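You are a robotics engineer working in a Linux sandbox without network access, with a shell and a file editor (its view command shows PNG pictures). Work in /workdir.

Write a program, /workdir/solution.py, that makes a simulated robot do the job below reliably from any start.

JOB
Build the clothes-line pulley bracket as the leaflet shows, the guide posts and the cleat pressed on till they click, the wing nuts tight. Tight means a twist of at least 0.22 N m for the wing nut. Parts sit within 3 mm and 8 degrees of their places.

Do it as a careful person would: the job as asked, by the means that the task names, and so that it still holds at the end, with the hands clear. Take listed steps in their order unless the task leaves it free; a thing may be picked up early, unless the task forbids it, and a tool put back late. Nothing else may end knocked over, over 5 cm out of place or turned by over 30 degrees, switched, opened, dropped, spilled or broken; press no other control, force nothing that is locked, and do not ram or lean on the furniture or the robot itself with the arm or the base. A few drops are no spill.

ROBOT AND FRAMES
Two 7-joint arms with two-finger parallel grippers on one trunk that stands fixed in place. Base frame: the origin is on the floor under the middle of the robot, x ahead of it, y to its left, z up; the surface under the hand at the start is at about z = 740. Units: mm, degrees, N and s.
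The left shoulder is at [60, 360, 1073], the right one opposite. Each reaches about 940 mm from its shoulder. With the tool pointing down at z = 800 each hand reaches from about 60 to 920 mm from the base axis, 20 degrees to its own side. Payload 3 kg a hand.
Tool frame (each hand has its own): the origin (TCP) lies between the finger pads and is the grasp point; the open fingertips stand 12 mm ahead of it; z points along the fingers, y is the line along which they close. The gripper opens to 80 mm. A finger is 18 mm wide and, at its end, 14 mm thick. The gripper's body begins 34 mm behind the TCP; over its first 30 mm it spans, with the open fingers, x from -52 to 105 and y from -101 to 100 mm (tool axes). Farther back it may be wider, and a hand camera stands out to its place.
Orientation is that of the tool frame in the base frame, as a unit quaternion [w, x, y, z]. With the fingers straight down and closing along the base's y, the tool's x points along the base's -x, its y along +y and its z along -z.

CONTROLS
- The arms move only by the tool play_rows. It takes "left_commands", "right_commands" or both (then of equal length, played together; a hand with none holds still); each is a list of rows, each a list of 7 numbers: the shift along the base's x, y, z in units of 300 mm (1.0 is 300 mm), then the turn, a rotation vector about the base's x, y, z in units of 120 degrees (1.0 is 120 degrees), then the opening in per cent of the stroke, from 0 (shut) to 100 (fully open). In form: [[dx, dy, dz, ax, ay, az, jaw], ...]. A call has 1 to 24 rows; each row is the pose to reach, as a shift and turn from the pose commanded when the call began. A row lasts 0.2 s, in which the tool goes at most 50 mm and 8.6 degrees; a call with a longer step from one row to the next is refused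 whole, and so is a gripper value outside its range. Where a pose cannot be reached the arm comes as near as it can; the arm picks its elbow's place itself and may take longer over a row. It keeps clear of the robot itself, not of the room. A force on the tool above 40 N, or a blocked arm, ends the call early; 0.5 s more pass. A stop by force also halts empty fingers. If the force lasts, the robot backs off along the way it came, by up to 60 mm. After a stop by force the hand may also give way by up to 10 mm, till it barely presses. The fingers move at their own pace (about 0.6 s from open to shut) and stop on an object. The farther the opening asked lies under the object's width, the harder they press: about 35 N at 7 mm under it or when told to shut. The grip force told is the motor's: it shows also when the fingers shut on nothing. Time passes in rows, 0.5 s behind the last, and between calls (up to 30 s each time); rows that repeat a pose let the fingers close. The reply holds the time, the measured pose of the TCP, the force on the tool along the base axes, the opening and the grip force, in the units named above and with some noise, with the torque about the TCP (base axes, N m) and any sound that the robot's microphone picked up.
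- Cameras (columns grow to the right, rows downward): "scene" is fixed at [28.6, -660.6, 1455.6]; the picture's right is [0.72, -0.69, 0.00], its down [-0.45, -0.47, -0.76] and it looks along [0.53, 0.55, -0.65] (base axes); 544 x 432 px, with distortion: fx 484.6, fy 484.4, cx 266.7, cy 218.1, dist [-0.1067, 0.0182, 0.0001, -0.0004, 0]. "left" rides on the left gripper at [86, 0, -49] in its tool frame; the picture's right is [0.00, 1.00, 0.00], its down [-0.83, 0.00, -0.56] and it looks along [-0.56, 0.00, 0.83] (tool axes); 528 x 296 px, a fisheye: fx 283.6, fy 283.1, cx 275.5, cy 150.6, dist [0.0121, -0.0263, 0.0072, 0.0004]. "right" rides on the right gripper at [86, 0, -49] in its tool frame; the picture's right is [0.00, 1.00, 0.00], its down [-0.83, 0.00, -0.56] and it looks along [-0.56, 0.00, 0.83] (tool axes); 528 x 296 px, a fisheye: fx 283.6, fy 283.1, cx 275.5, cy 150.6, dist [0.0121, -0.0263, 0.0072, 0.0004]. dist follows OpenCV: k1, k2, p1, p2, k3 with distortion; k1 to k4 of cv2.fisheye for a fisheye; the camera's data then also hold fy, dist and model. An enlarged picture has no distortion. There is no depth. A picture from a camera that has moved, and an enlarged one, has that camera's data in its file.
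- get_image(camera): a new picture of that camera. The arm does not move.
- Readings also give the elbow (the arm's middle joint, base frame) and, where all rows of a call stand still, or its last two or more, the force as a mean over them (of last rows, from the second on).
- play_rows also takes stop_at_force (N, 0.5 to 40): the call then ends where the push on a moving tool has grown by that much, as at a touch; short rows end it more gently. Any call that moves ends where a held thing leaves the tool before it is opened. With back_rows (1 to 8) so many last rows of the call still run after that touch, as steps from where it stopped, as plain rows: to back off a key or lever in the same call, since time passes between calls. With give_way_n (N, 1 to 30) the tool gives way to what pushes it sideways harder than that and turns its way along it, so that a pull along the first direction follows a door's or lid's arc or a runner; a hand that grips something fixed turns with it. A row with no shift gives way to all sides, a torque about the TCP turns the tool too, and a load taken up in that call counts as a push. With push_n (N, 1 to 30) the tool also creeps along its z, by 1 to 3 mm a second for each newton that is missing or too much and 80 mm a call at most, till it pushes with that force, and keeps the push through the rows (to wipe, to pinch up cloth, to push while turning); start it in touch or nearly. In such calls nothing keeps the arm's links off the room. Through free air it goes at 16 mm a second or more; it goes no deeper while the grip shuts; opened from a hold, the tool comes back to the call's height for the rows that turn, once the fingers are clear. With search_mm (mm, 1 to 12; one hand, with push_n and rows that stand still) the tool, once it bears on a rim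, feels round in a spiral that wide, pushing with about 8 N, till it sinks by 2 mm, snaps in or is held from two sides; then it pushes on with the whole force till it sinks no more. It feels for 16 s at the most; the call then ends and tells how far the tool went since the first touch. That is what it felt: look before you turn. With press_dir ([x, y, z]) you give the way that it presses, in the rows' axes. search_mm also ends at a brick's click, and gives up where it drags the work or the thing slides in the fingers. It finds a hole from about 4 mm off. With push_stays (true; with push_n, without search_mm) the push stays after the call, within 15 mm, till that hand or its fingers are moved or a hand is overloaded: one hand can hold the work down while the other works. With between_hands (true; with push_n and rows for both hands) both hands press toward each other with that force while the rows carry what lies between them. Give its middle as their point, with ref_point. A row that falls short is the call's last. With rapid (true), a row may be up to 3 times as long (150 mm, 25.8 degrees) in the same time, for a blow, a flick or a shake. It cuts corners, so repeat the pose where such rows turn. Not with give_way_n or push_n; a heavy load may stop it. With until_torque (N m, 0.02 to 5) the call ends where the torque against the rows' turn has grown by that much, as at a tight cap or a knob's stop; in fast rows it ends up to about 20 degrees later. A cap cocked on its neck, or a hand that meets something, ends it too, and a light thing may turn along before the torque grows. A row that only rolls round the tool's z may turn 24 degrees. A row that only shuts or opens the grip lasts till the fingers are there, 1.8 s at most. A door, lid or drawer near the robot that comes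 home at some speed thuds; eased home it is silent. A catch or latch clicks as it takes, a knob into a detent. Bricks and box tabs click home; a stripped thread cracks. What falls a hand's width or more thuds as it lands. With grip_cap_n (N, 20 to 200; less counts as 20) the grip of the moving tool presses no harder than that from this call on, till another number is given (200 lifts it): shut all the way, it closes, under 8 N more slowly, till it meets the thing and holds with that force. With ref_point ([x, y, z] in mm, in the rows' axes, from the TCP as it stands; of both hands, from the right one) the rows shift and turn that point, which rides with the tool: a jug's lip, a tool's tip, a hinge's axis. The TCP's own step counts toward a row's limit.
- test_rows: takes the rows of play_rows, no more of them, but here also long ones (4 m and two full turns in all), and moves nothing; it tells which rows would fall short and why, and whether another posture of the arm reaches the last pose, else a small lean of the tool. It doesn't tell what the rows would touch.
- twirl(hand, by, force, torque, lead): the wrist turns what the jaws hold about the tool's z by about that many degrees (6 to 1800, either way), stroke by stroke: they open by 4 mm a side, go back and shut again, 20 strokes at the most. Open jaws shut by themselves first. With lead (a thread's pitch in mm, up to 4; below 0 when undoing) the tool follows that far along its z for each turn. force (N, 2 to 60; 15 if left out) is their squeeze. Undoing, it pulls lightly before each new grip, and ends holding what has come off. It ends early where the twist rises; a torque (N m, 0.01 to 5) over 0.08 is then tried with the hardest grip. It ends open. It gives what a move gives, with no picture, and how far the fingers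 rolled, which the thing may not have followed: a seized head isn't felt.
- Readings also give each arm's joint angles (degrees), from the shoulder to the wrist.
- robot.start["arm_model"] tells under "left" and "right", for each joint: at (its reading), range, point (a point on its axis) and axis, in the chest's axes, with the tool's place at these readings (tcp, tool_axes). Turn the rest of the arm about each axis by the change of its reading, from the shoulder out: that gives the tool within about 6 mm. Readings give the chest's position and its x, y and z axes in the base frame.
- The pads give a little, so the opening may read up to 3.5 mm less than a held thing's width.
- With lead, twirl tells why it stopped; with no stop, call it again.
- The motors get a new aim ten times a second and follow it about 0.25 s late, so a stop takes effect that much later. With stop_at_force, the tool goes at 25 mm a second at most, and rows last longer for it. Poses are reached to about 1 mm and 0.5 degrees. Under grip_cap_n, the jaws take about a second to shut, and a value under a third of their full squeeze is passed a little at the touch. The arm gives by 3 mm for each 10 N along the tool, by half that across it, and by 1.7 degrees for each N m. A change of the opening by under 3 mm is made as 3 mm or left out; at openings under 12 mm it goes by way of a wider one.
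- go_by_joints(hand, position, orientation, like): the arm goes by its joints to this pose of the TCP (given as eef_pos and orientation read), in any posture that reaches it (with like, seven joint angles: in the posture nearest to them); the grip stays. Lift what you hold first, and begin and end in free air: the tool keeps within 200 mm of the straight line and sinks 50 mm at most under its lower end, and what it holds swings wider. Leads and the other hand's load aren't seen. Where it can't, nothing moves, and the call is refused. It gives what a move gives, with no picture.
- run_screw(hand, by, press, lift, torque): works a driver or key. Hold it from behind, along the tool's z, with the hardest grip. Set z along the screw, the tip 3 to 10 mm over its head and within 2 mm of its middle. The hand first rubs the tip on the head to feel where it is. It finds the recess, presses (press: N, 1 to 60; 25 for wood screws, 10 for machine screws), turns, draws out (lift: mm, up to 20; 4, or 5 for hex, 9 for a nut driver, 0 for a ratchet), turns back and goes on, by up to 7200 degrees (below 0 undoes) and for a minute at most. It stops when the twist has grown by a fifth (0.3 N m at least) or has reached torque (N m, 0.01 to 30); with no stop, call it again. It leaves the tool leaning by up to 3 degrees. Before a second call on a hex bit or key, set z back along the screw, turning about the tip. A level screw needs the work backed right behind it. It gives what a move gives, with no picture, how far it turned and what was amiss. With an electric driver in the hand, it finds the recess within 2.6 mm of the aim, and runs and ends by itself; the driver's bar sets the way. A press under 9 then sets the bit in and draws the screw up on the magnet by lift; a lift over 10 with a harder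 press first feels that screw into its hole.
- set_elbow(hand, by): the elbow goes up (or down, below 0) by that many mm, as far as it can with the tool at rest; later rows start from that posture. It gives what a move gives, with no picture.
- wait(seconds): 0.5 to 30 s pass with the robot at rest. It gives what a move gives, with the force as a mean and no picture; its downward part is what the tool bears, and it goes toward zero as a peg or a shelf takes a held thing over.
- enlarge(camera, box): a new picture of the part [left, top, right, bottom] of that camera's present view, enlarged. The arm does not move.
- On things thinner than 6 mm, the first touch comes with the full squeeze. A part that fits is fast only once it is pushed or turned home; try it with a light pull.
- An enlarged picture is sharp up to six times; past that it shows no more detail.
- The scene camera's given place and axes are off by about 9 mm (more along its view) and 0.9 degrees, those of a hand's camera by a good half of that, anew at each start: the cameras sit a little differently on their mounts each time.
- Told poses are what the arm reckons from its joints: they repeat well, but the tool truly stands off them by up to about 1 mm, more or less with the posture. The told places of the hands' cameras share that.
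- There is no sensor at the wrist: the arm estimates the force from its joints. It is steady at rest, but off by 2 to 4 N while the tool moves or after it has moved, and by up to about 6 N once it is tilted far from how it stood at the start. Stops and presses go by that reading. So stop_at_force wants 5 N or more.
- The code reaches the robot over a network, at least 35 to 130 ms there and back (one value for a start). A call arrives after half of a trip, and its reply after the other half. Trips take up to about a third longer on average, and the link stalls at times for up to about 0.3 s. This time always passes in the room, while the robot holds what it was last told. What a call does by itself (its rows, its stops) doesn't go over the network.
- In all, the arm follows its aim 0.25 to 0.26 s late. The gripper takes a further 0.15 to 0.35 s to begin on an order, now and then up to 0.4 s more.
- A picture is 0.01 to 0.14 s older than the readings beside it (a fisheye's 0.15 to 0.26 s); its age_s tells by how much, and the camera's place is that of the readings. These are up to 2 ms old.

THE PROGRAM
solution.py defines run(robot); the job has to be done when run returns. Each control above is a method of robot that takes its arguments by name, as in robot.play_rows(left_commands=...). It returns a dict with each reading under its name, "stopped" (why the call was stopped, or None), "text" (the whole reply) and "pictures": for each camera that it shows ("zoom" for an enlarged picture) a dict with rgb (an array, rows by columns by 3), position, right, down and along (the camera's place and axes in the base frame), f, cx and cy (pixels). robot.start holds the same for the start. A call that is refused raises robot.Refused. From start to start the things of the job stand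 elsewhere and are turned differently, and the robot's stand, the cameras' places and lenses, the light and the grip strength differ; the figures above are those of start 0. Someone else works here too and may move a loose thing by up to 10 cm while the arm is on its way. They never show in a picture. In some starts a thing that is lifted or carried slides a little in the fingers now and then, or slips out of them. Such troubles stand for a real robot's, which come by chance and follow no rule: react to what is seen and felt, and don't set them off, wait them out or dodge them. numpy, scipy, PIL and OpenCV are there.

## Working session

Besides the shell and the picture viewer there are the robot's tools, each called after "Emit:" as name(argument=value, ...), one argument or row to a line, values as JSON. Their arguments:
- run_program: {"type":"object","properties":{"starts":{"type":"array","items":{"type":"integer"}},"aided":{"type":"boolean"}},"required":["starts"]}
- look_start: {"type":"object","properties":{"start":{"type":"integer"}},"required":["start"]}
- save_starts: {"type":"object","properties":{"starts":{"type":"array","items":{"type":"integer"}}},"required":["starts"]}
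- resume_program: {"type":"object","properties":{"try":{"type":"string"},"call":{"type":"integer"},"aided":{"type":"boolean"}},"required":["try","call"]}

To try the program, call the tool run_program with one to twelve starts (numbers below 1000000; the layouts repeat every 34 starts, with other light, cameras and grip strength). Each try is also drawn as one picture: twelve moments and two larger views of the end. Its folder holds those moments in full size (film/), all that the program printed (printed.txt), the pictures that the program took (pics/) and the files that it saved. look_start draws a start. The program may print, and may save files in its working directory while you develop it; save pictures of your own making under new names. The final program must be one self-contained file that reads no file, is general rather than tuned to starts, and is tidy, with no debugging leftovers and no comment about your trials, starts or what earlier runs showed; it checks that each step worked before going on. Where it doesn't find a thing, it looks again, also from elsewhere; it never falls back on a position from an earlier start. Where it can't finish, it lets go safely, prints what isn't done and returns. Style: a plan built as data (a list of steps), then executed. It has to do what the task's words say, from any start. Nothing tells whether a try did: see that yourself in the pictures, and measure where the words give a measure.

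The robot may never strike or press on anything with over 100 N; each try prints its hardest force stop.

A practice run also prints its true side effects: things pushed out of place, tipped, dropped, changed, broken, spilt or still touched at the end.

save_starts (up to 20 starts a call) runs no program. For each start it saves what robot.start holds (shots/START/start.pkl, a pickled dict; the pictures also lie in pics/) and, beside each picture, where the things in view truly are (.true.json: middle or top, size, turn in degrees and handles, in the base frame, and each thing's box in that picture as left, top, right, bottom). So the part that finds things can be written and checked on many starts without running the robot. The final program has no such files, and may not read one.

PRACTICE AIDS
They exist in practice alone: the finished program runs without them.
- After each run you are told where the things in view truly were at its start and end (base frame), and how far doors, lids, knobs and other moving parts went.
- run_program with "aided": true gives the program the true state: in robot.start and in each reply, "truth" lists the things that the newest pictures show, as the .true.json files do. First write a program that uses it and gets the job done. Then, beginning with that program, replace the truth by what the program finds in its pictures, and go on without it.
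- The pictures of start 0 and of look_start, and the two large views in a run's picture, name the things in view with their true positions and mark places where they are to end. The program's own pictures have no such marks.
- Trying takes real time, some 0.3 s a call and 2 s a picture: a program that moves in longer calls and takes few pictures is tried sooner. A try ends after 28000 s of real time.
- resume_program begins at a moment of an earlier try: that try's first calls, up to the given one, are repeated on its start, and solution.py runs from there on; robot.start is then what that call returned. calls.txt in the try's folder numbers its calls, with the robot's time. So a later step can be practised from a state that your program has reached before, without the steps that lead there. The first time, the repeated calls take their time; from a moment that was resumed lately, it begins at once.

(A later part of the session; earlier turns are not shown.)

```bash
cd /workdir; cat src/10_geometry* src/20_shapes* src/25_plan*
```

```text
import math
from dataclasses import dataclass
from functools import cached_property, lru_cache
from typing import Callable

import cv2
import numpy as np
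from scipy.optimize import least_squares
from scipy.spatial import ConvexHull
from scipy.spatial.transform import Rotation

TABLE = 740.0
EX, EY, EZ = np.eye(3)


class Trouble(Exception):
    """One attempt at a step went wrong."""


class Refusal(Trouble):
    """The robot would not make a move."""


MISHAPS = (Trouble, ValueError, cv2.error)      # the last two come from fitting to a picture that shows nothing


# ---------------------------------------------------------------- poses (4 x 4, mm and degrees)

def shift(x=0.0, y=0.0, z=0.0):
    pose = np.eye(4)
    pose[:3, 3] = x, y, z
    return pose


def turn(x=0.0, y=0.0, z=0.0):
    """A turn by a rotation vector."""
    pose = np.eye(4)
    pose[:3, :3] = cv2.Rodrigues(np.radians([x, y, z]))[0]
    return pose


def inverse(pose):
    back = np.eye(4)
    back[:3, :3] = pose[:3, :3].T
    back[:3, 3] = -pose[:3, :3].T @ pose[:3, 3]
    return back


def carry(pose, points):
    return np.asarray(points, float) @ pose[:3, :3].T + pose[:3, 3]


def place_of(pose):
    return pose[:3, 3].copy()


def moved_to(pose, place):
    return shift(*(place - place_of(pose))) @ pose


def raised(pose, by):
    return shift(z=by) @ pose


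def apart(one, other):
    """The level distance between two poses."""
    return length(one[:2, 3] - other[:2, 3])


def lean_of(pose):
    """The angle between the pose's z and the vertical."""
    return math.degrees(math.acos(np.clip(pose[2, 2], -1, 1)))


def turn_between(old, new):
    return Rotation.from_matrix(new[:3, :3] @ old[:3, :3].T).as_rotvec(degrees=True)


def nudged(pose, change):
    """The pose shifted by change[:3] and turned about its own origin by change[3:6]."""
    return moved_to(turn(*change[3:6]) @ pose, place_of(pose) + change[:3])


def length(vector):
    return float(np.linalg.norm(vector))


def bearing(vector):
    return math.degrees(math.atan2(vector[1], vector[0]))


def toward(angle):
    return np.array([math.cos(math.radians(angle)), math.sin(math.radians(angle)), 0.0])


def wrapped(angle, period=360.0):
    return (angle + period / 2) % period - period / 2


def tool_pose(place, heading, tilt=0.0, slant=0.0):
    """Fingers down, the camera's side facing `heading`; a positive tilt raises the camera, a slant one finger."""
    return shift(*place) @ turn(z=heading) @ turn(y=-tilt) @ turn(x=slant) @ np.diag([1.0, -1.0, -1.0, 1.0])


# ---------------------------------------------------------------- arm kinematics

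class Kinematics:
    def __init__(self, model, chest):
        self.zero = np.array(model["at"], float)
        self.low, self.high = np.array(model["range"], float).T
        self.points = carry(chest, model["point"])
        axes = np.array(model["axis"], float) @ chest[:3, :3].T
        self.axes = axes / np.linalg.norm(axes, axis=1, keepdims=True)
        tool = shift(*model["tcp"])
        tool[:3, :3] = Rotation.from_matrix(np.array(model["tool_axes"]).T).as_matrix()
        self.tool = chest @ tool
        self.shoulder = self.points[0]

    def forward(self, joints):
        """The tool's pose, and each joint's place and axis."""
        turns = Rotation.from_rotvec(self.axes * (joints - self.zero)[:, None], degrees=True).as_matrix()
        steps = np.tile(np.eye(4), (7, 1, 1))
        steps[:, :3, :3] = turns
        steps[:, :3, 3] = self.points - np.einsum("ijk,ik->ij", turns, self.points)
        for index in range(1, 7):
            steps[index] = steps[index - 1] @ steps[index]
        points = np.einsum("ijk,ik->ij", steps[:, :3, :3], self.points) + steps[:, :3, 3]
        return steps[6] @ self.tool, points, np.einsum("ijk,ik->ij", steps[:, :3, :3], self.axes)

    def solve(self, pose, seed, relax=True):
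        """Joint angles for the pose, starting from seed; None when it is out of reach."""
        joints = np.array(seed, float)
        middle, half = (self.high + self.low) / 2, (self.high - self.low) / 2
        for count in range(30):
            tool, points, axes = self.forward(joints)
            error = np.r_[(pose[:3, 3] - tool[:3, 3]) / 200, np.radians(turn_between(tool, pose))]
            relaxing = relax and count < 14
            if length(error) < 1e-3 and not relaxing:
                return joints
            jacobian = np.vstack([np.cross(axes, tool[:3, 3] - points).T / 200, axes.T])
            back = jacobian.T @ np.linalg.inv(jacobian @ jacobian.T + 1e-3 * np.eye(6))
            change = back @ error
            if relaxing:
                used = (joints - middle) / half
                pull = -0.8 * used ** 5
                pull[[2, 4]] -= used[[2, 4]] * (0.5, 0.1)
                change += pull - back @ (jacobian @ pull)
            change *= min(1.0, 0.5 / max(np.abs(change).max(), 1e-9))
            joints = np.clip(joints + np.degrees(change), self.low + 7, self.high - 7)
        return None

    def strain(self, joints):
        """Small for an easy posture: far from the limits, elbow up and not stretched."""
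        margin = np.minimum(joints - self.low, self.high - joints)
        stretch = max(0.0, 60 - joints[3]) + max(0.0, 20 - abs(joints[5]))
        return float(np.maximum(0, 30 - margin).sum() + stretch + 0.5 * abs(joints[2]) + 0.1 * abs(joints[4]))

    def posture(self, pose):
        """The easiest joint angles for the pose, or None."""
        wrist = place_of(pose) - 207 * pose[:3, 2]
        if length(wrist - self.shoulder) > 800:
            return None
        sense = np.sign(self.axes[0, 2])
        swing = bearing(wrist - self.shoulder)
        roll = sense * (swing + 180 - bearing(pose[:3, 0]))
        rolls = [r for r in (wrapped(roll) - 360, wrapped(roll)) if self.low[6] - 60 < r < self.high[6] + 60]
        found = [self.solve(pose, [sense * swing, 35, 0, 105, 0, 50, r]) for r in rolls]
        return min((joints for joints in found if joints is not None), key=self.strain, default=None)


# ---------------------------------------------------------------- shapes

def box(xs, ys, zs):
    return np.array([(x, y, z) for x in xs for y in ys for z in zs], float)


def ring(radius, z, x=0.0, sides=32):
    angles = np.arange(sides) * 2 * math.pi / sides
    return np.c_[x + radius * np.cos(angles), radius * np.sin(angles), np.full(sides, float(z))]


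def arc(radius):
    return [radius * toward(angle)[:2] for angle in np.linspace(0, 90, 5)]


def lathe(*profile, x=0.0, sides=32):
    return np.vstack([ring(radius, z, x, sides) for radius, z in profile])


def slab(outline, thickness):
    return np.array([(x, side * thickness / 2, z) for x, z in outline for side in (-1, 1)], float)


class Shape:
    """Convex pieces and the mouths of their holes, as points along every edge."""

    def __init__(self, pieces, mouths=(), spacing=1.0):
        self.pieces = pieces
        self.corners = np.vstack(pieces)
        self.faces = []
        rows = []
        for index, corners in enumerate(pieces):
            hull = ConvexHull(corners)
            self.faces.append(np.unique(hull.equations.round(5), axis=0))
            for face, neighbours in enumerate(hull.neighbors):
                for other in neighbours[neighbours > face]:
                    sides = hull.equations[[face, other], :3]
                    if sides[0] @ sides[1] < 0.9999:
                        ends = corners[np.intersect1d(hull.simplices[face], hull.simplices[other])]
                        rows += self._along(*ends, sides, index, sides[0] @ sides[1] < 0.5, spacing)
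        for loop, up in mouths:
            for start, end in zip(loop, np.roll(loop, 1, axis=0)):
                rows += self._along(start, end, [up * EZ, up * EZ], -1, True, spacing)
        points, tangents, sides, owners, sharp, weights = (np.array(column) for column in zip(*rows))
        keep = np.ones(len(points), bool)
        for index, faces in enumerate(self.faces):
            buried = (points @ faces[:, :3].T + faces[:, 3]).max(1) < 0.05
            keep &= ~buried | (owners == index) | (owners < 0)
        self.points, self.tangents, self.sides = points[keep], tangents[keep], sides[keep]
        self.sharp, self.weights = sharp[keep], weights[keep]

    @staticmethod
    def _along(start, end, sides, owner, sharp, spacing):
        span = length(end - start)
        count = max(1, round(span / spacing))
        return [(start + (end - start) * (k + 0.5) / count, (end - start) / span, sides, owner, sharp,
                 span / count / spacing) for k in range(count)]

    def hides(self, points, eye):
        hidden = np.zeros(len(points), bool)
        for faces in self.faces:
            depth = points @ faces[:, :3].T + faces[:, 3] + 0.1
            rate = (eye - points) @ faces[:, :3].T
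            crossing = -depth / np.where(np.abs(rate) < 1e-9, 1e-9, rate)
            enters = np.where(rate < 0, crossing, 0).max(1)
            hidden |= np.maximum(enters, 0) < np.where(rate >= 0, crossing, 1).min(1)
        return hidden

    def edges(self, eye):
        """Points, tangents and weights of the edges seen from `eye`; creases count less than outlines."""
        facing = np.einsum("ijk,ik->ij", self.sides, eye - self.points) > 0
        outline = facing[:, 0] != facing[:, 1]
        seen = np.flatnonzero(outline | (facing[:, 0] & self.sharp))
        seen = seen[~self.hides(self.points[seen], eye)]
        return self.points[seen], self.tangents[seen], self.weights[seen] * np.where(outline[seen], 1.0, 0.4)


# The bracket's frame: origin on the table under the middle peg, x toward the free end.
DECK, PEG_TOP, STUD_TOP, TONGUE_TOP = 19.5, 30.5, 60.8, 29.0
PEGS, STUDS, TONGUE = (-80.0, 0.0, 80.0), (-120.0, -40.0, 40.0, 120.0), 176.0
WING = [(7, 1.9), (10.4, 1.9), (19.7, 13.3), (19.7, 17), (18.3, 20.2), (16.5, 21), (12.8, 21), (7, 11.6)]
TONGUE_SIDE = [(3.5, DECK), (3.5, TONGUE_TOP - 2), (2.4, TONGUE_TOP)]
HORN = [(12, 16), (27.6, 22.2), (27.6, 25.5)]


def mirrored(outline):
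    return [(-x, z) for x, z in outline]


SHAPES = {
    "post": Shape([lathe((7, 0), (7, 20.6), (6.6, 21))]),
    "bush": Shape([lathe((11, 0), (11, 2.2), (10.5, 2.7)), lathe((7, 2.7), (7, 20.6), (5.9, 22))],
                  [(ring(4.35, 22), 1)]),
    "pulley": Shape([lathe((25.9, 0), (25.9, 2.7), (20, 8.5)), lathe((20, 8.5), (25.9, 14.3), (25.9, 16.9))],
                    [(ring(radius, z), up) for radius in (8.5, 22.1) for z, up in ((17, 1), (-0.1, -1))], 1.5),
    "bar": Shape([box((-140, 140), (-12.5, 12.5), (0, 8))], [(ring(4.65, 8, x, 16), 1) for x in STUDS], 1.5),
    "nut": Shape([lathe((8.4, 0), (8.4, 10.3), (7.6, 11.1)), slab(WING, 3.7), slab(mirrored(WING), 3.7)],
                 [(ring(4.1, 11.1), 1), (ring(5.1, 0), -1)]),
    "cleat": Shape([box((-12.5, 12.5), (-7.5, 7.5), (0, 16)), slab(HORN + mirrored(HORN), 12.8)]),
    "bracket": Shape([
        np.vstack([box((-195, 195), (-16 - out, 16 + out), (1.6 - up, DECK - 1.7 + up)) for out, up in arc(1.6)]),
        box((195, 198), (-17, 17), (0.5, DECK - 0.5)),
        box((-200, -195), (-50, 50), (0, 62)),
        slab([(-195, DECK), (-172, DECK), (-195, 47)], 4),
        shift(TONGUE)[:3, 3] + slab(TONGUE_SIDE + mirrored(TONGUE_SIDE), 16),
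        *[lathe((3.5, DECK), (3.5, PEG_TOP - 1), (2.45, PEG_TOP), x=x, sides=16) for x in PEGS],
        *[lathe((3.95, DECK), (3.95, STUD_TOP - 1.45), (3, STUD_TOP), x=x, sides=16) for x in STUDS],
    ], spacing=1.5),
    "rest": Shape([box((x - 6, x + 6), (-24, 24), (0, 14)) for x in (-80, 80)], spacing=5),
    "leaflet": Shape([slab([(0, 0), (0, 2), (160, 300), (163, 299), (4, 0)], 417)], spacing=6),
}


@dataclass(frozen=True)
class Kind:
    """A sort of loose part; its frame is the one that it has when fitted, z up from its foot."""
    colour: str
    rests: tuple            # turns from upright in which it can lie still
    widths: tuple           # between the pads along its x, y and z; None where it cannot be gripped
    round: bool
    waists: tuple           # where along z the pads take it: upright, and lying
    steady: float           # it rights itself when let go at this lean
    likeness: float         # the least merit with which a close look counts as showing it


UP, SIDE, OVER = (0, 0, 0), (90, 0, 0), (180, 0, 0)
KINDS = {
    "post": Kind("grey", (UP, SIDE), (14, 14, 21), True, (14, 19), 16, 0.73),
    "bush": Kind("brass", (UP, (101, 0, 0), OVER), (14, 14, 23), True, (14.5, 20), 30, 0.7),
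    "pulley": Kind("green", (UP, SIDE), (52, 52, 17), True, (9, 14), 35, 0.7),
    "bar": Kind("grey", (UP,), (None, 25, None), False, (4, 4), 0, 0.6),
    "nut": Kind("grey", (UP, SIDE, (120, 0, 0), OVER), (39.5, None, 15.5), False, (16, 19.5), 22, 0.62),
    "cleat": Kind("red", (UP, SIDE, OVER), (55, None, 25.5), False, (25, 25), 15, 0.7),
}


def on_table(name, pose):
    """The pose let down till the shape touches the table."""
    return raised(pose, TABLE - carry(pose, SHAPES[name].corners)[:, 2].min())


def middle_of(name, pose):
    return carry(pose, (SHAPES[name].corners.min(0) + SHAPES[name].corners.max(0)) / 2)


def resting_poses(name, place, step):
    """Every way in which the part can lie with its middle over the place."""
    kind, poses = KINDS[name], []
    for rest in kind.rests:
        span = 360 if rest not in (UP, OVER) else step if kind.round else 180
        for yaw in range(0, span, step):
            pose = turn(z=yaw) @ turn(*rest)
            poses.append(on_table(name, shift(*(place - middle_of(name, pose))) @ pose))
    return poses


# ---------------------------------------------------------------- the plan

@dataclass(frozen=True)
class Step:
    name: str
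    x: float            # along the bracket
    z: float            # height of the part's foot when it is home
    top: float          # height of what it has to pass over
    entry: float        # height at which it meets what holds it
    bite: float         # it is surely on when it has sunk this much further
    finish: str
    yaw: float = 0.0

    @property
    def seat(self):
        return shift(self.x, 0, self.z) @ turn(z=self.yaw)


PLAN = [
    *[Step("post", x, DECK, PEG_TOP, PEG_TOP, 4, "press") for x in PEGS],
    *[Step("bush", x, DECK, STUD_TOP, STUD_TOP, 5, "lay") for x in STUDS],
    *[Step("pulley", x, DECK + 2.7, STUD_TOP, DECK + 22, 5, "lay") for x in STUDS],
    Step("bar", 0, DECK + 22, STUD_TOP, STUD_TOP, 5, "lay"),
    *[Step("nut", x, DECK + 30, STUD_TOP, STUD_TOP, 0.5, "tighten") for x in STUDS],
    Step("cleat", TONGUE, DECK + 0.6, TONGUE_TOP, TONGUE_TOP, 4, "press", 90),
]


@lru_cache(maxsize=4)
def assembly(steps):
    """The bracket with these steps done; nuts are left out, as their wings may stand any way."""
    fitted = [carry(step.seat, piece) for step in steps if step.name != "nut" for piece in SHAPES[step.name].pieces]
    return Shape(SHAPES["bracket"].pieces + fitted, spacing=1.5)
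```

```bash
cd /workdir; cat src/30_vision* src/35_finding*
```

```text
# ---------------------------------------------------------------- pictures and outline fitting

def camera_pose(picture):
    pose = shift(*picture["position"])
    axes = np.array([picture["right"], picture["down"], picture["along"]], float).T
    pose[:3, :3] = Rotation.from_matrix(axes).as_matrix()
    return pose


class View:
    """An enlarged picture; `mount` corrects the camera's told place and axes."""

    def __init__(self, picture, mount, on_hand):
        self.rgb = np.ascontiguousarray(picture["rgb"])
        self.focal = float(picture["f"])
        self.centre = np.array([picture["cx"], picture["cy"]], float)
        self.size = np.array(self.rgb.shape[1::-1])
        self.told = camera_pose(picture)
        self.remount(mount)
        self.on_hand = on_hand
        tone = np.log(self.rgb.astype(np.float32) + 25)
        crisp = cv2.GaussianBlur(tone, (0, 0), 1.2) - cv2.GaussianBlur(tone, (0, 0), 4.0)
        self.slopes = [cv2.Sobel(crisp, cv2.CV_32F, *order, scale=1 / 8) for order in ((1, 0), (0, 1))]
        self.grain = max(float(np.median(np.linalg.norm(self.slopes[0], axis=2))), 0.0012)

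    @cached_property
    def colours(self):
        """Masks by colour, judged against the wood of the table in this picture."""
        tone = np.log(cv2.GaussianBlur(self.rgb.astype(np.float32), (0, 0), 1) + 10)
        red, yellow, light = tone[..., 0] - tone[..., 1], tone[..., 1] - tone[..., 2], tone[..., 1]
        warm = (red > 0.04) & (red < 0.45) & (yellow > 0.1) & (yellow < 0.5)
        wood = (np.median(red[warm]), np.median(yellow[warm])) if warm.mean() > 0.05 else (0.17, 0.27)
        red, yellow = red - wood[0], yellow - wood[1]
        masks = {"green": (red < -0.33) & (yellow > -0.15), "red": (red > 0.25) & (red > yellow + 0.25)}
        masks["brass"] = (yellow > 0.2) & (red > -0.2) & ~masks["red"]
        masks["grey"] = (red + yellow < -0.22) & ~masks["green"]
        masks["other"] = masks["green"] | masks["red"] | masks["brass"] | masks["grey"]
        masks["wood"] = ~masks["other"] & (light > np.median(light[warm] if warm.any() else light) - 0.55)
        round_about = cv2.medianBlur(np.clip(light * 40, 0, 255).astype(np.uint8), 75) / 40
        masks["dark"] = masks["grey"] & (light < round_about - 0.25)
        return masks

    def beside(self, others, margin=4):
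        """Where neither the fingers nor these things are in the way."""
        free = np.ones(self.rgb.shape[:2], bool)
        for thing, pixels in [*((other, margin) for other in others), *((other, 12) for other in self.on_hand)]:
            free &= cv2.dilate(self.silhouette(*thing), np.ones((2 * pixels + 1,) * 2, np.uint8)) == 0
        return free

    def remount(self, mount):
        self.camera = self.camera_for(mount)

    def camera_for(self, mount):
        return self.told @ nudged(np.eye(4), mount)

    def pixels(self, pose, points, camera=None):
        local = carry(inverse(self.camera if camera is None else camera) @ pose, points)
        return self.centre + self.focal * local[..., :2] / np.maximum(local[..., 2:], 1.0)

    def on_level(self, pixels, z):
        flat = (np.asarray(pixels, float) - self.centre) / self.focal
        rays = np.concatenate([flat, np.ones_like(flat[..., :1])], -1) @ self.camera[:3, :3].T
        eye = place_of(self.camera)
        return eye + rays * (z - eye[2]) / np.minimum(rays[..., 2:], -1e-3)

    def scale_at(self, point):
        """Pixels per mm."""
        return self.focal / carry(inverse(self.camera), point)[2]

    def edges(self, shape, pose, others=()):
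        """Points (in the shape's frame), pixels, normals and weights of the edges in this picture."""
        eye = place_of(self.camera)
        points, tangents, weights = shape.edges(carry(inverse(pose), eye))
        pixels = self.pixels(pose, points)
        ahead = self.pixels(pose, points + 0.1 * tangents) - pixels
        span = np.linalg.norm(ahead, axis=1) + 1e-9
        weights = weights * np.minimum(1, span / np.percentile(span, 80))
        seen = ((pixels > 4) & (pixels < self.size - 5)).all(1)
        for other, other_pose in [*others, *self.on_hand]:
            back = inverse(other_pose)
            seen &= ~other.hides(carry(back @ pose, points), carry(back, eye))
        return points[seen], pixels[seen], (ahead[:, ::-1] * (1, -1) / span[:, None])[seen], weights[seen]

    def nearest_edges(self, pixels, normals, reach):
        """For each point, how far along its normal the picture has an edge, and how surely (0 to 1)."""
        steps = np.arange(-math.ceil(reach) - 1, math.ceil(reach) + 2)
        where = (pixels[:, None] + steps[None, :, None] * normals[:, None]).astype(np.float32)
        across, down = (cv2.remap(slope, where, None, cv2.INTER_LINEAR) for slope in self.slopes)
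        nx, ny = normals[:, None, None, 0], normals[:, None, None, 1]
        strength = np.linalg.norm(across * nx + down * ny, axis=2)
        clean = strength - 1.2 * np.linalg.norm(across * ny - down * nx, axis=2)
        before, here, after = strength[:, :-2], strength[:, 1:-1], strength[:, 2:]
        sure = np.clip(clean[:, 1:-1] / (4 * self.grain) - 0.3, 0, 1) * ((here >= before) & (here > after))
        merit = sure * np.sqrt(here) * np.exp(-0.5 * (steps[1:-1] / reach) ** 2)
        pick = np.arange(len(pixels)), merit.argmax(1)
        bend = np.minimum(before[pick] + after[pick] - 2 * here[pick], -1e-9)
        fine = np.clip(0.5 * (before[pick] - after[pick]) / bend, -0.5, 0.5)
        return steps[1:-1][pick[1]] + fine, sure[pick]

    def silhouette(self, shape, pose):
        mask = np.zeros(self.rgb.shape[:2], np.uint8)
        for corners in shape.pieces:
            pixels = np.clip(self.pixels(pose, corners), -9000, 9000)
            cv2.fillConvexPoly(mask, cv2.convexHull(np.round(pixels).astype(np.int32)), 1)
        return mask


@dataclass(eq=False)
class Sight:
    """A shape in a picture; pose_of gives its pose from the parameters of a fit."""
    view: View
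    shape: Shape
    pose_of: Callable
    others: tuple = ()


def fit_outline(sights, leeway, reaches=(2.5, 1.5, 0.8, 0.5, 0.4), mount_of=None, first=None):
    """The parameters, each kept within about its leeway, for which the shapes' edges lie on the pictures'."""
    leeway = np.array(leeway, float)
    values = np.zeros(len(leeway)) if first is None else first
    for reach in reaches:
        matches, weights = [], []
        for sight in sights:
            view, pose = sight.view, sight.pose_of(values)
            if mount_of:
                view.remount(mount_of(values))
            points, pixels, normals, shares = view.edges(sight.shape, pose, sight.others)
            if len(points) < 8:
                continue
            scale = view.scale_at(carry(pose, points.mean(0)))
            offsets, sure = view.nearest_edges(pixels, normals, max(2.0, reach * scale))
            matches.append((view, sight.pose_of, points, normals / scale, pixels + offsets[:, None] * normals))
            weights += list(shares * sure)
        if not matches:
            break

        def misses(trial):
            return np.concatenate([
                ((view.pixels(pose_of(trial), points, mount_of and view.camera_for(mount_of(trial))) - goal)
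                 * normals).sum(1) for view, pose_of, points, normals, goal in matches])

        base, start = misses(values), values.copy()
        slopes = np.array([(misses(values + step) - base) / 1e-3 for step in 1e-3 * np.eye(len(values))]).T
        for width in (1.0, 0.5, 0.3, 0.3):
            trust = weights / (1 + ((base + slopes @ (values - start)) / (width * reach)) ** 2) / 0.3 ** 2
            normal = slopes.T @ (slopes * trust[:, None]) + np.diag(leeway ** -2)
            values = np.linalg.solve(normal, slopes.T @ (trust * (slopes @ start - base)))
    return values


def support(shape, view, pose, others=(), within=0.45):
    """The share of the shape's edges that the picture shows within so many mm."""
    points, pixels, normals, weights = view.edges(shape, pose, others)
    if len(points) < 8:
        return 0.0
    reach = max(1.5, within * view.scale_at(carry(pose, points.mean(0))))
    offsets, sure = view.nearest_edges(pixels, normals, reach)
    return float((weights * sure * (np.abs(offsets) <= reach)).sum() / weights.sum())


def refine(shape, views, pose, leeway, others=(), frame=None, **options):
    """The pose fitted to the pictures, with a leeway (0 holds it) for each shift and turn, in the frame if given."""
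    frame = shift(*place_of(pose)) if frame is None else frame
    free, local = np.flatnonzero(leeway), inverse(frame) @ pose

    def pose_of(values):
        change = np.zeros(6)
        change[free] = values
        return frame @ shift(*change[:3]) @ turn(*change[3:]) @ local

    sights = [Sight(view, shape, pose_of, others) for view in views]
    return pose_of(fit_outline(sights, np.array(leeway, float)[free], **options))


def best_matches(shape, view, poses, reach, others=(), count=4):
    """Slides each pose up to `reach` mm over the picture; the best few, moved to where they match."""
    pitch, bins = 3, 12
    scale = view.scale_at(place_of(poses[0]))
    span = max(1, round(reach * scale / pitch))
    across, down = view.slopes
    xx, xy, yy = (across * across).sum(2), (across * down).sum(2), (down * down).sum(2)
    maps = []
    for angle in np.arange(bins) * math.pi / bins:
        along = xx * math.cos(angle) ** 2 + xy * math.sin(2 * angle) + yy * math.sin(angle) ** 2
        clean = np.sqrt(np.maximum(along, 0)) - 1.5 * np.sqrt(np.maximum(xx + yy - along, 0))
        sure = cv2.dilate(np.clip(clean / (5 * view.grain) - 0.4, 0, 1), np.ones((5, 5), np.uint8))
        maps.append(np.pad(cv2.GaussianBlur(sure, (0, 0), 1.5)[::pitch, ::pitch], span + 1))
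    windows = np.lib.stride_tricks.sliding_window_view(np.array(maps), (2 * span + 1,) * 2, axis=(1, 2))
    found = []
    for pose in poses:
        points, pixels, normals, weights = view.edges(shape, pose, others)
        if len(points) < 8:
            continue
        some = slice(None, None, 1 + len(points) // 200)
        columns, rows = np.round(pixels[some] / pitch).astype(int).T + 1
        which = np.round(np.arctan2(normals[some, 1], normals[some, 0]) * bins / math.pi).astype(int) % bins
        scores = np.tensordot(weights[some] / weights[some].sum(), windows[which, rows, columns], 1)
        row, column = np.unravel_index(scores.argmax(), scores.shape)
        middle = carry(pose, points.mean(0))
        there = view.on_level(view.pixels(np.eye(4), middle) + pitch * np.array([column - span, row - span]),
                              middle[2])
        found.append((float(scores.max()), shift(*(there - middle)) @ pose))
    return [pose for _, pose in sorted(found, key=lambda match: -match[0])[:count]]


# ---------------------------------------------------------------- finding things

class Grid:
    """Square cells over the table; rows run along x, columns along y."""
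    LOW, HIGH = np.array([100.0, -900.0]), np.array([1300.0, 900.0])

    def __init__(self, cell):
        self.cell = cell
        self.size = tuple(np.round((self.HIGH - self.LOW) / cell).astype(int))
        self.places = self.LOW + cell * np.stack(np.indices(self.size), -1)

    def index(self, points):
        cells = np.round((np.asarray(points)[..., :2] - self.LOW) / self.cell).astype(int)
        return np.clip(cells[..., 0], 0, self.size[0] - 1), np.clip(cells[..., 1], 0, self.size[1] - 1)

    def disc(self, radius):
        return cv2.getStructuringElement(cv2.MORPH_ELLIPSE, (2 * round(radius / self.cell) + 1,) * 2)

    def tally(self, views, height, others=()):
        """For each cell at that height, how many views show wood there and how many show something else."""
        points = np.dstack([self.places, np.full(self.size, TABLE + height)])
        counts = np.zeros((2, *self.size), np.float32)
        for view in views:
            where = np.clip(view.pixels(np.eye(4), points), -9, 9999).astype(np.float32)
            free = view.beside(others, 8)
            for count, colour in zip(counts, ("wood", "other")):
                count += cv2.remap((view.colours[colour] & free).astype(np.float32), where, None, cv2.INTER_LINEAR)
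        return counts


def find_patch(views, height, filled, bare, yaws, avoid=()):
    """The pose at which the `filled` rectangles (x, x, y, y) show no wood and the `bare` ones do, and how well."""
    grid = Grid(4.0)
    wood, other = grid.tally(views, height)
    picture = np.where(other + wood > 0, (other - wood) / np.maximum(other + wood, 1) / 2, -0.1)
    picture = picture.astype(np.float32)
    for pose, (x0, x1, y0, y1) in avoid:
        local = (grid.places - pose[:2, 3]) @ pose[:2, :2]
        picture[((local > (x0, y0)) & (local < (x1, y1))).all(-1)] = -0.2
    offsets = grid.cell * (np.stack(np.indices((131, 131)), -1) - 65)
    best = -1.0, None
    for yaw in yaws:
        local = offsets @ turn(z=yaw)[:2, :2]
        inner, outer = (np.any([((local >= (x0, y0)) & (local <= (x1, y1))).all(-1) for x0, x1, y0, y1 in boxes], 0)
                        for boxes in (filled, bare))
        pattern = (inner / inner.sum() - outer / outer.sum()).astype(np.float32)
        scores = cv2.filter2D(picture, -1, pattern, borderType=cv2.BORDER_CONSTANT)
        if scores.max() > best[0]:
            place = grid.places[np.unravel_index(scores.argmax(), scores.shape)]
            best = float(scores.max()), shift(*place, TABLE) @ turn(z=yaw)
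    return best


def find_strip(views, height, half_length, half_width, avoid):
    x, y = half_length, half_width
    bare = [(-x, x, y + 5, y + 17), (-x, x, -y - 17, -y - 5), (x + 8, x + 40, -y, y), (-x - 40, -x - 8, -y, y)]
    return find_patch(views, height, [(-x, x, 2 - y, y - 2)], bare, range(0, 180, 2), avoid)


def mean_support(shape, views, pose, within, others=()):
    counts = [len(view.edges(shape, pose, others)[0]) + 1e-6 for view in views]
    return float(np.average([support(shape, view, pose, others, within) for view in views], weights=counts))


def find_leaflet(views):
    bare = [(-22, -6, -200, 200), (-10, 25, 216, 250), (-10, 25, -250, -216)]
    score, pose = find_patch(views, 0, [(4, 90, -204, 204)], bare, range(-24, 25, 2))
    if score < 0.8:
        raise Trouble("the leaflet was not seen")
    return refine(SHAPES["leaflet"], views, pose, (8, 15, 0, 0, 0, 2), reaches=(12, 8, 6, 4, 3))


def find_bracket(views, leaflet, last, shape):
    def best_of(guesses):
        fits = [refine(shape, views, guess, (15, 15, 0, 0, 0, 2), reaches=(10, 7, 5, 3, 2)) for guess in guesses]
        return max(((mean_support(shape, views, fit, 2), fit) for fit in fits), key=lambda match: match[0])

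    score, pose = (0, None) if last is None else best_of([raised(last, TABLE - last[2, 3])])
    if score < 0.7:
        _, strip = find_strip(views, DECK, 199, 17.5, [(leaflet, (0, 400, -260, 260))])
        score, pose = best_of([strip @ turn(z=yaw) @ shift(along) for yaw in (0, 180) for along in (-16, 0, 16, 32)])
    if score < 0.5:
        raise Trouble("the bracket was not seen")
    return pose


def find_bar(views, leaflet, bracket):
    shape = SHAPES["bar"]
    avoid = [(leaflet, (0, 400, -260, 260)), (bracket, (-215, 205, -24, 24))]
    score, pose = find_strip(views, 20, 140, 12.5, avoid)
    if score < 0.6:
        return None
    fits = [refine(shape, views, raised(pose, height), (12, 12, 0, 0, 0, 2), reaches=(8, 6, 4, 3, 2))
            for height in (14, 0)]
    pose = max(fits, key=lambda fit: mean_support(shape, views, fit, 1.5) + 0.1 * (fit[2, 3] > TABLE + 1))
    return pose if mean_support(shape, views, pose, 3) > 0.55 else None


def overlap(name, view, pose, others):
    """How well the part's silhouette agrees with the patch of its colour there."""
    size = 2 * round(4 * view.scale_at(place_of(pose))) + 1
    outline = view.silhouette(SHAPES[name], pose)
    counted = (cv2.dilate(outline, np.ones((size, size), np.uint8)) > 0) & view.beside(others, 0)
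    colour = KINDS[name].colour
    masks = [view.colours[colour]] + ([view.colours["dark"]] if colour == "grey" else [])
    return max((mask & (outline > 0))[counted].sum() / max((mask | (outline > 0))[counted].sum(), 1) for mask in masks)


def merit(name, view, pose, others):
    """From 0 to 1, how surely the picture shows the part at that pose."""
    return 0.6 * support(SHAPES[name], view, pose, others) + 0.4 * overlap(name, view, pose, others)


def identify(names, view, place, reach, others, step=15):
    """The merit, name and pose of the best explanation for what lies near the place."""
    found = [(0.0, names[0], shift(*place))]
    for name in names:
        shape = SHAPES[name]
        for pose in best_matches(shape, view, resting_poses(name, place, step), reach, others, count=5):
            spin = 0 if KINDS[name].round and abs(pose[2, 2]) > 0.9 else 12
            pose = refine(shape, [view], pose, (3, 3, 0, 0, 0, spin), others)
            found.append((merit(name, view, pose, others), name, pose))
    return max(found, key=lambda match: match[0])


def identify_bar(view, pose, reach, others):
    """The support and pose of the keeper bar near that pose, on its blocks or on the table."""
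    shape, flat = SHAPES["bar"], on_table("bar", pose)
    guesses = [raised(flat, height) @ turn(z=yaw) for height in (0, 14) for yaw in (-4, -2, 0, 2, 4)]
    fits = [refine(shape, [view], guess, (3, 3, 0, 0, 0, 2), others)
            for guess in best_matches(shape, view, guesses, reach, others, count=6)]
    return max(((support(shape, view, fit, others, 0.8), fit) for fit in fits), key=lambda match: match[0])


def blobs(view, others):
    """Colour, place and area of each patch that has the size of a part."""
    free = view.beside(others)
    for colour in ("green", "red", "brass", "grey", "dark"):
        mask = cv2.morphologyEx(view.colours[colour].astype(np.uint8), cv2.MORPH_OPEN, np.ones((3, 3), np.uint8))
        mask = cv2.morphologyEx(mask & free, cv2.MORPH_CLOSE, np.ones((5, 5), np.uint8))
        _, _, stats, centres = cv2.connectedComponentsWithStats(mask)
        for (left, top, wide, high, count), centre in zip(stats[1:], centres[1:]):
            place = view.on_level(centre, TABLE + 10)
            area = count / view.scale_at(place) ** 2
            whole = min(left, top) > 0 and (np.array([left + wide, top + high]) < view.size).all()
            low, high = {"green": (700, 6000), "red": (250, 1800)}.get(colour, (90, 1100))
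            if whole and low < area < high:
                yield "grey" if colour == "dark" else colour, place


@dataclass(eq=False)
class Part:
    name: str
    pose: np.ndarray
    merit: float = 1.0

    @property
    def middle(self):
        return middle_of(self.name, self.pose)


def find_parts(wanted, views, others, possible):
    """The wanted small parts that the views show at possible places, the surest first."""
    sightings = [(length((place - place_of(view.camera))[:2]), colour, place, view)
                 for view in views for colour, place in blobs(view, others) if possible(place)]
    parts = []
    for _, colour, place, view in sorted(sightings, key=lambda sighting: sighting[0]):
        names = [name for name in wanted if KINDS[name].colour == colour and name != "bar"]
        if names and not any(part.merit > 0.7 and length((part.middle - place)[:2]) < 18 for part in parts):
            score, name, pose = identify(names, view, place, 8, others, step=20)
            if score > 0.5:
                parts.append(Part(name, pose, score))
    kept = []
    for part in sorted(parts, key=lambda part: -part.merit):
        if all(length((part.middle - other.middle)[:2]) > 18 for other in kept):
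            kept.append(part)
    return kept


def open_end_down(view, pose):
    """A post's pose, ends swapped if need be: the open end shows a hole, and the seam lies farther from it."""
    pose = refine(SHAPES["post"], [view], pose, (2, 2, 0, 0, 0, 0))
    eye = carry(inverse(pose), place_of(view.camera))
    tone = cv2.GaussianBlur(np.log(view.rgb.astype(np.float32).mean(2) + 15), (0, 0), 1)

    def tones(points):
        return cv2.remap(tone, view.pixels(pose, points).astype(np.float32), None, cv2.INTER_LINEAR)

    if abs(eye[2]) > 0.9 * length(eye):
        closed = tones(np.array([ring(radius, 21 * (eye[2] > 0)) for radius in range(1, 6)])).std() < 0.13
        right = closed == (eye[2] > 0)
    else:
        side = tones(np.array([[7 * toward(bearing(eye) + angle) + z * EZ for z in np.arange(6, 15, 0.05)]
                               for angle in range(-56, 57, 2)]))
        lines = cv2.GaussianBlur(side, (0, 0), 2, sigmaY=4) - cv2.GaussianBlur(side, (0, 0), 8, sigmaY=4)
        low, high = (half.max() for half in np.array_split((lines ** 2).mean(0)[20:-20], 2))
        right = high > low
    return pose if right else pose @ shift(z=21) @ turn(x=180)


def camera_mount(sights):
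    """How a hand's camera really sits, from sights of that hand's pads at several openings."""
    leeway, marks = np.array([5, 5, 5, 0.4, 0.4, 0.4]), []
    for sight in sights:
        view, shape, pose = sight.view, sight.shape, sight.pose_of(None)
        ray = place_of(pose) - place_of(view.camera)
        guesses = [shift(*(share * ray)) @ pose for share in np.linspace(-0.18, 0.18, 19)]
        fits = [refine(shape, [view], guess, (4, 4, 4, 0.7, 0.7, 0.7), reaches=(2.5, 1.5, 1, 0.6, 0.4))
                for guess in best_matches(shape, view, guesses, 24, count=5)]
        points, pixels, _, _ = view.edges(shape, max(fits, key=lambda fit: support(shape, view, fit)))
        marks.append((view, pose, points[::20], pixels[::20]))

    def misses(mount):
        return np.concatenate([mount / leeway] + [(view.pixels(pose, points, view.camera_for(mount)) - pixels).ravel()
                                                  for view, pose, points, pixels in marks])

    first = least_squares(misses, np.zeros(6), loss="soft_l1").x
    mount = fit_outline(sights, leeway, (1.5, 1, 0.6, 0.4, 0.3, 0.3), lambda values: values, first)
    if min(support(sight.shape, sight.view, sight.pose_of(None)) for sight in sights) < 0.6:
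        raise Trouble("a camera did not see its own fingers well")
    return mount


def seated(name, view, seat, highest, others):
    """The support and the pose of the best match for the part anywhere on the axis of its seat."""
    shape, yaws = SHAPES[name], range(0, 180, 10) if name == "nut" else [0]
    poses = [seat @ shift(z=z) @ turn(z=yaw) for z in np.arange(-1, highest + 0.1, 1.0) for yaw in yaws]
    poses.sort(key=lambda pose: -support(shape, view, pose, others, within=0.8))
    lowest = next(pose for pose in poses if abs(pose[2, 3] - seat[2, 3]) < 1.1)
    leeway = (0.2, 0.2, 1.5, 0, 1 if name == "bar" else 0, 0 if KINDS[name].round else 6)
    fits = [refine(shape, [view], pose, leeway, others, frame=pose, reaches=(1.6, 1.2, 0.8, 0.5, 0.4))
            for pose in [lowest, *poses[:3]]]
    return max(((support(shape, view, fit, others), fit) for fit in fits), key=lambda match: match[0])


def in_hand(name, view, tool, held):
    """The support and the pose, in the tool's frame, of a part that may have slid since it was taken."""
    shape, pads, sinks = SHAPES[name], tool @ shift(z=3), np.arange(-1.5, 11, 1.5)
    if name == "bar":
        firm, loose, alongs, leans = (3, 0.5, 1, 0.1, 0.5, 0.5), (3, 0.5, 2, 0.1, 2, 0.5), (-4, -2, 0, 2, 4), (-8, 9, 2)
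    else:
        firm, loose, alongs, leans = (0.2, 0.2, 0.1, 0, 1, 0.3), (0.1, 0.2, 2, 0, 5, 0.3), (0,), (-30, 31, 6)
    kept = refine(shape, [view], tool @ held, firm, frame=pads, reaches=(1.2, 0.8, 0.5, 0.4))
    guesses = [pads @ shift(x, 0, z) @ turn(y=lean) @ shift(z=-3) @ held
               for x in alongs for z in sinks for lean in range(*leans)]
    guesses.sort(key=lambda guess: -support(shape, view, guess, within=1.0))
    slid = [refine(shape, [view], guess, loose, frame=pads, reaches=(1.5, 1, 0.6, 0.4)) for guess in guesses[:4]]
    pose = max([kept] + slid, key=lambda fit: support(shape, view, fit) + 0.06 * (fit is kept and name != "bar"))
    return support(shape, view, pose), inverse(tool) @ pose
```

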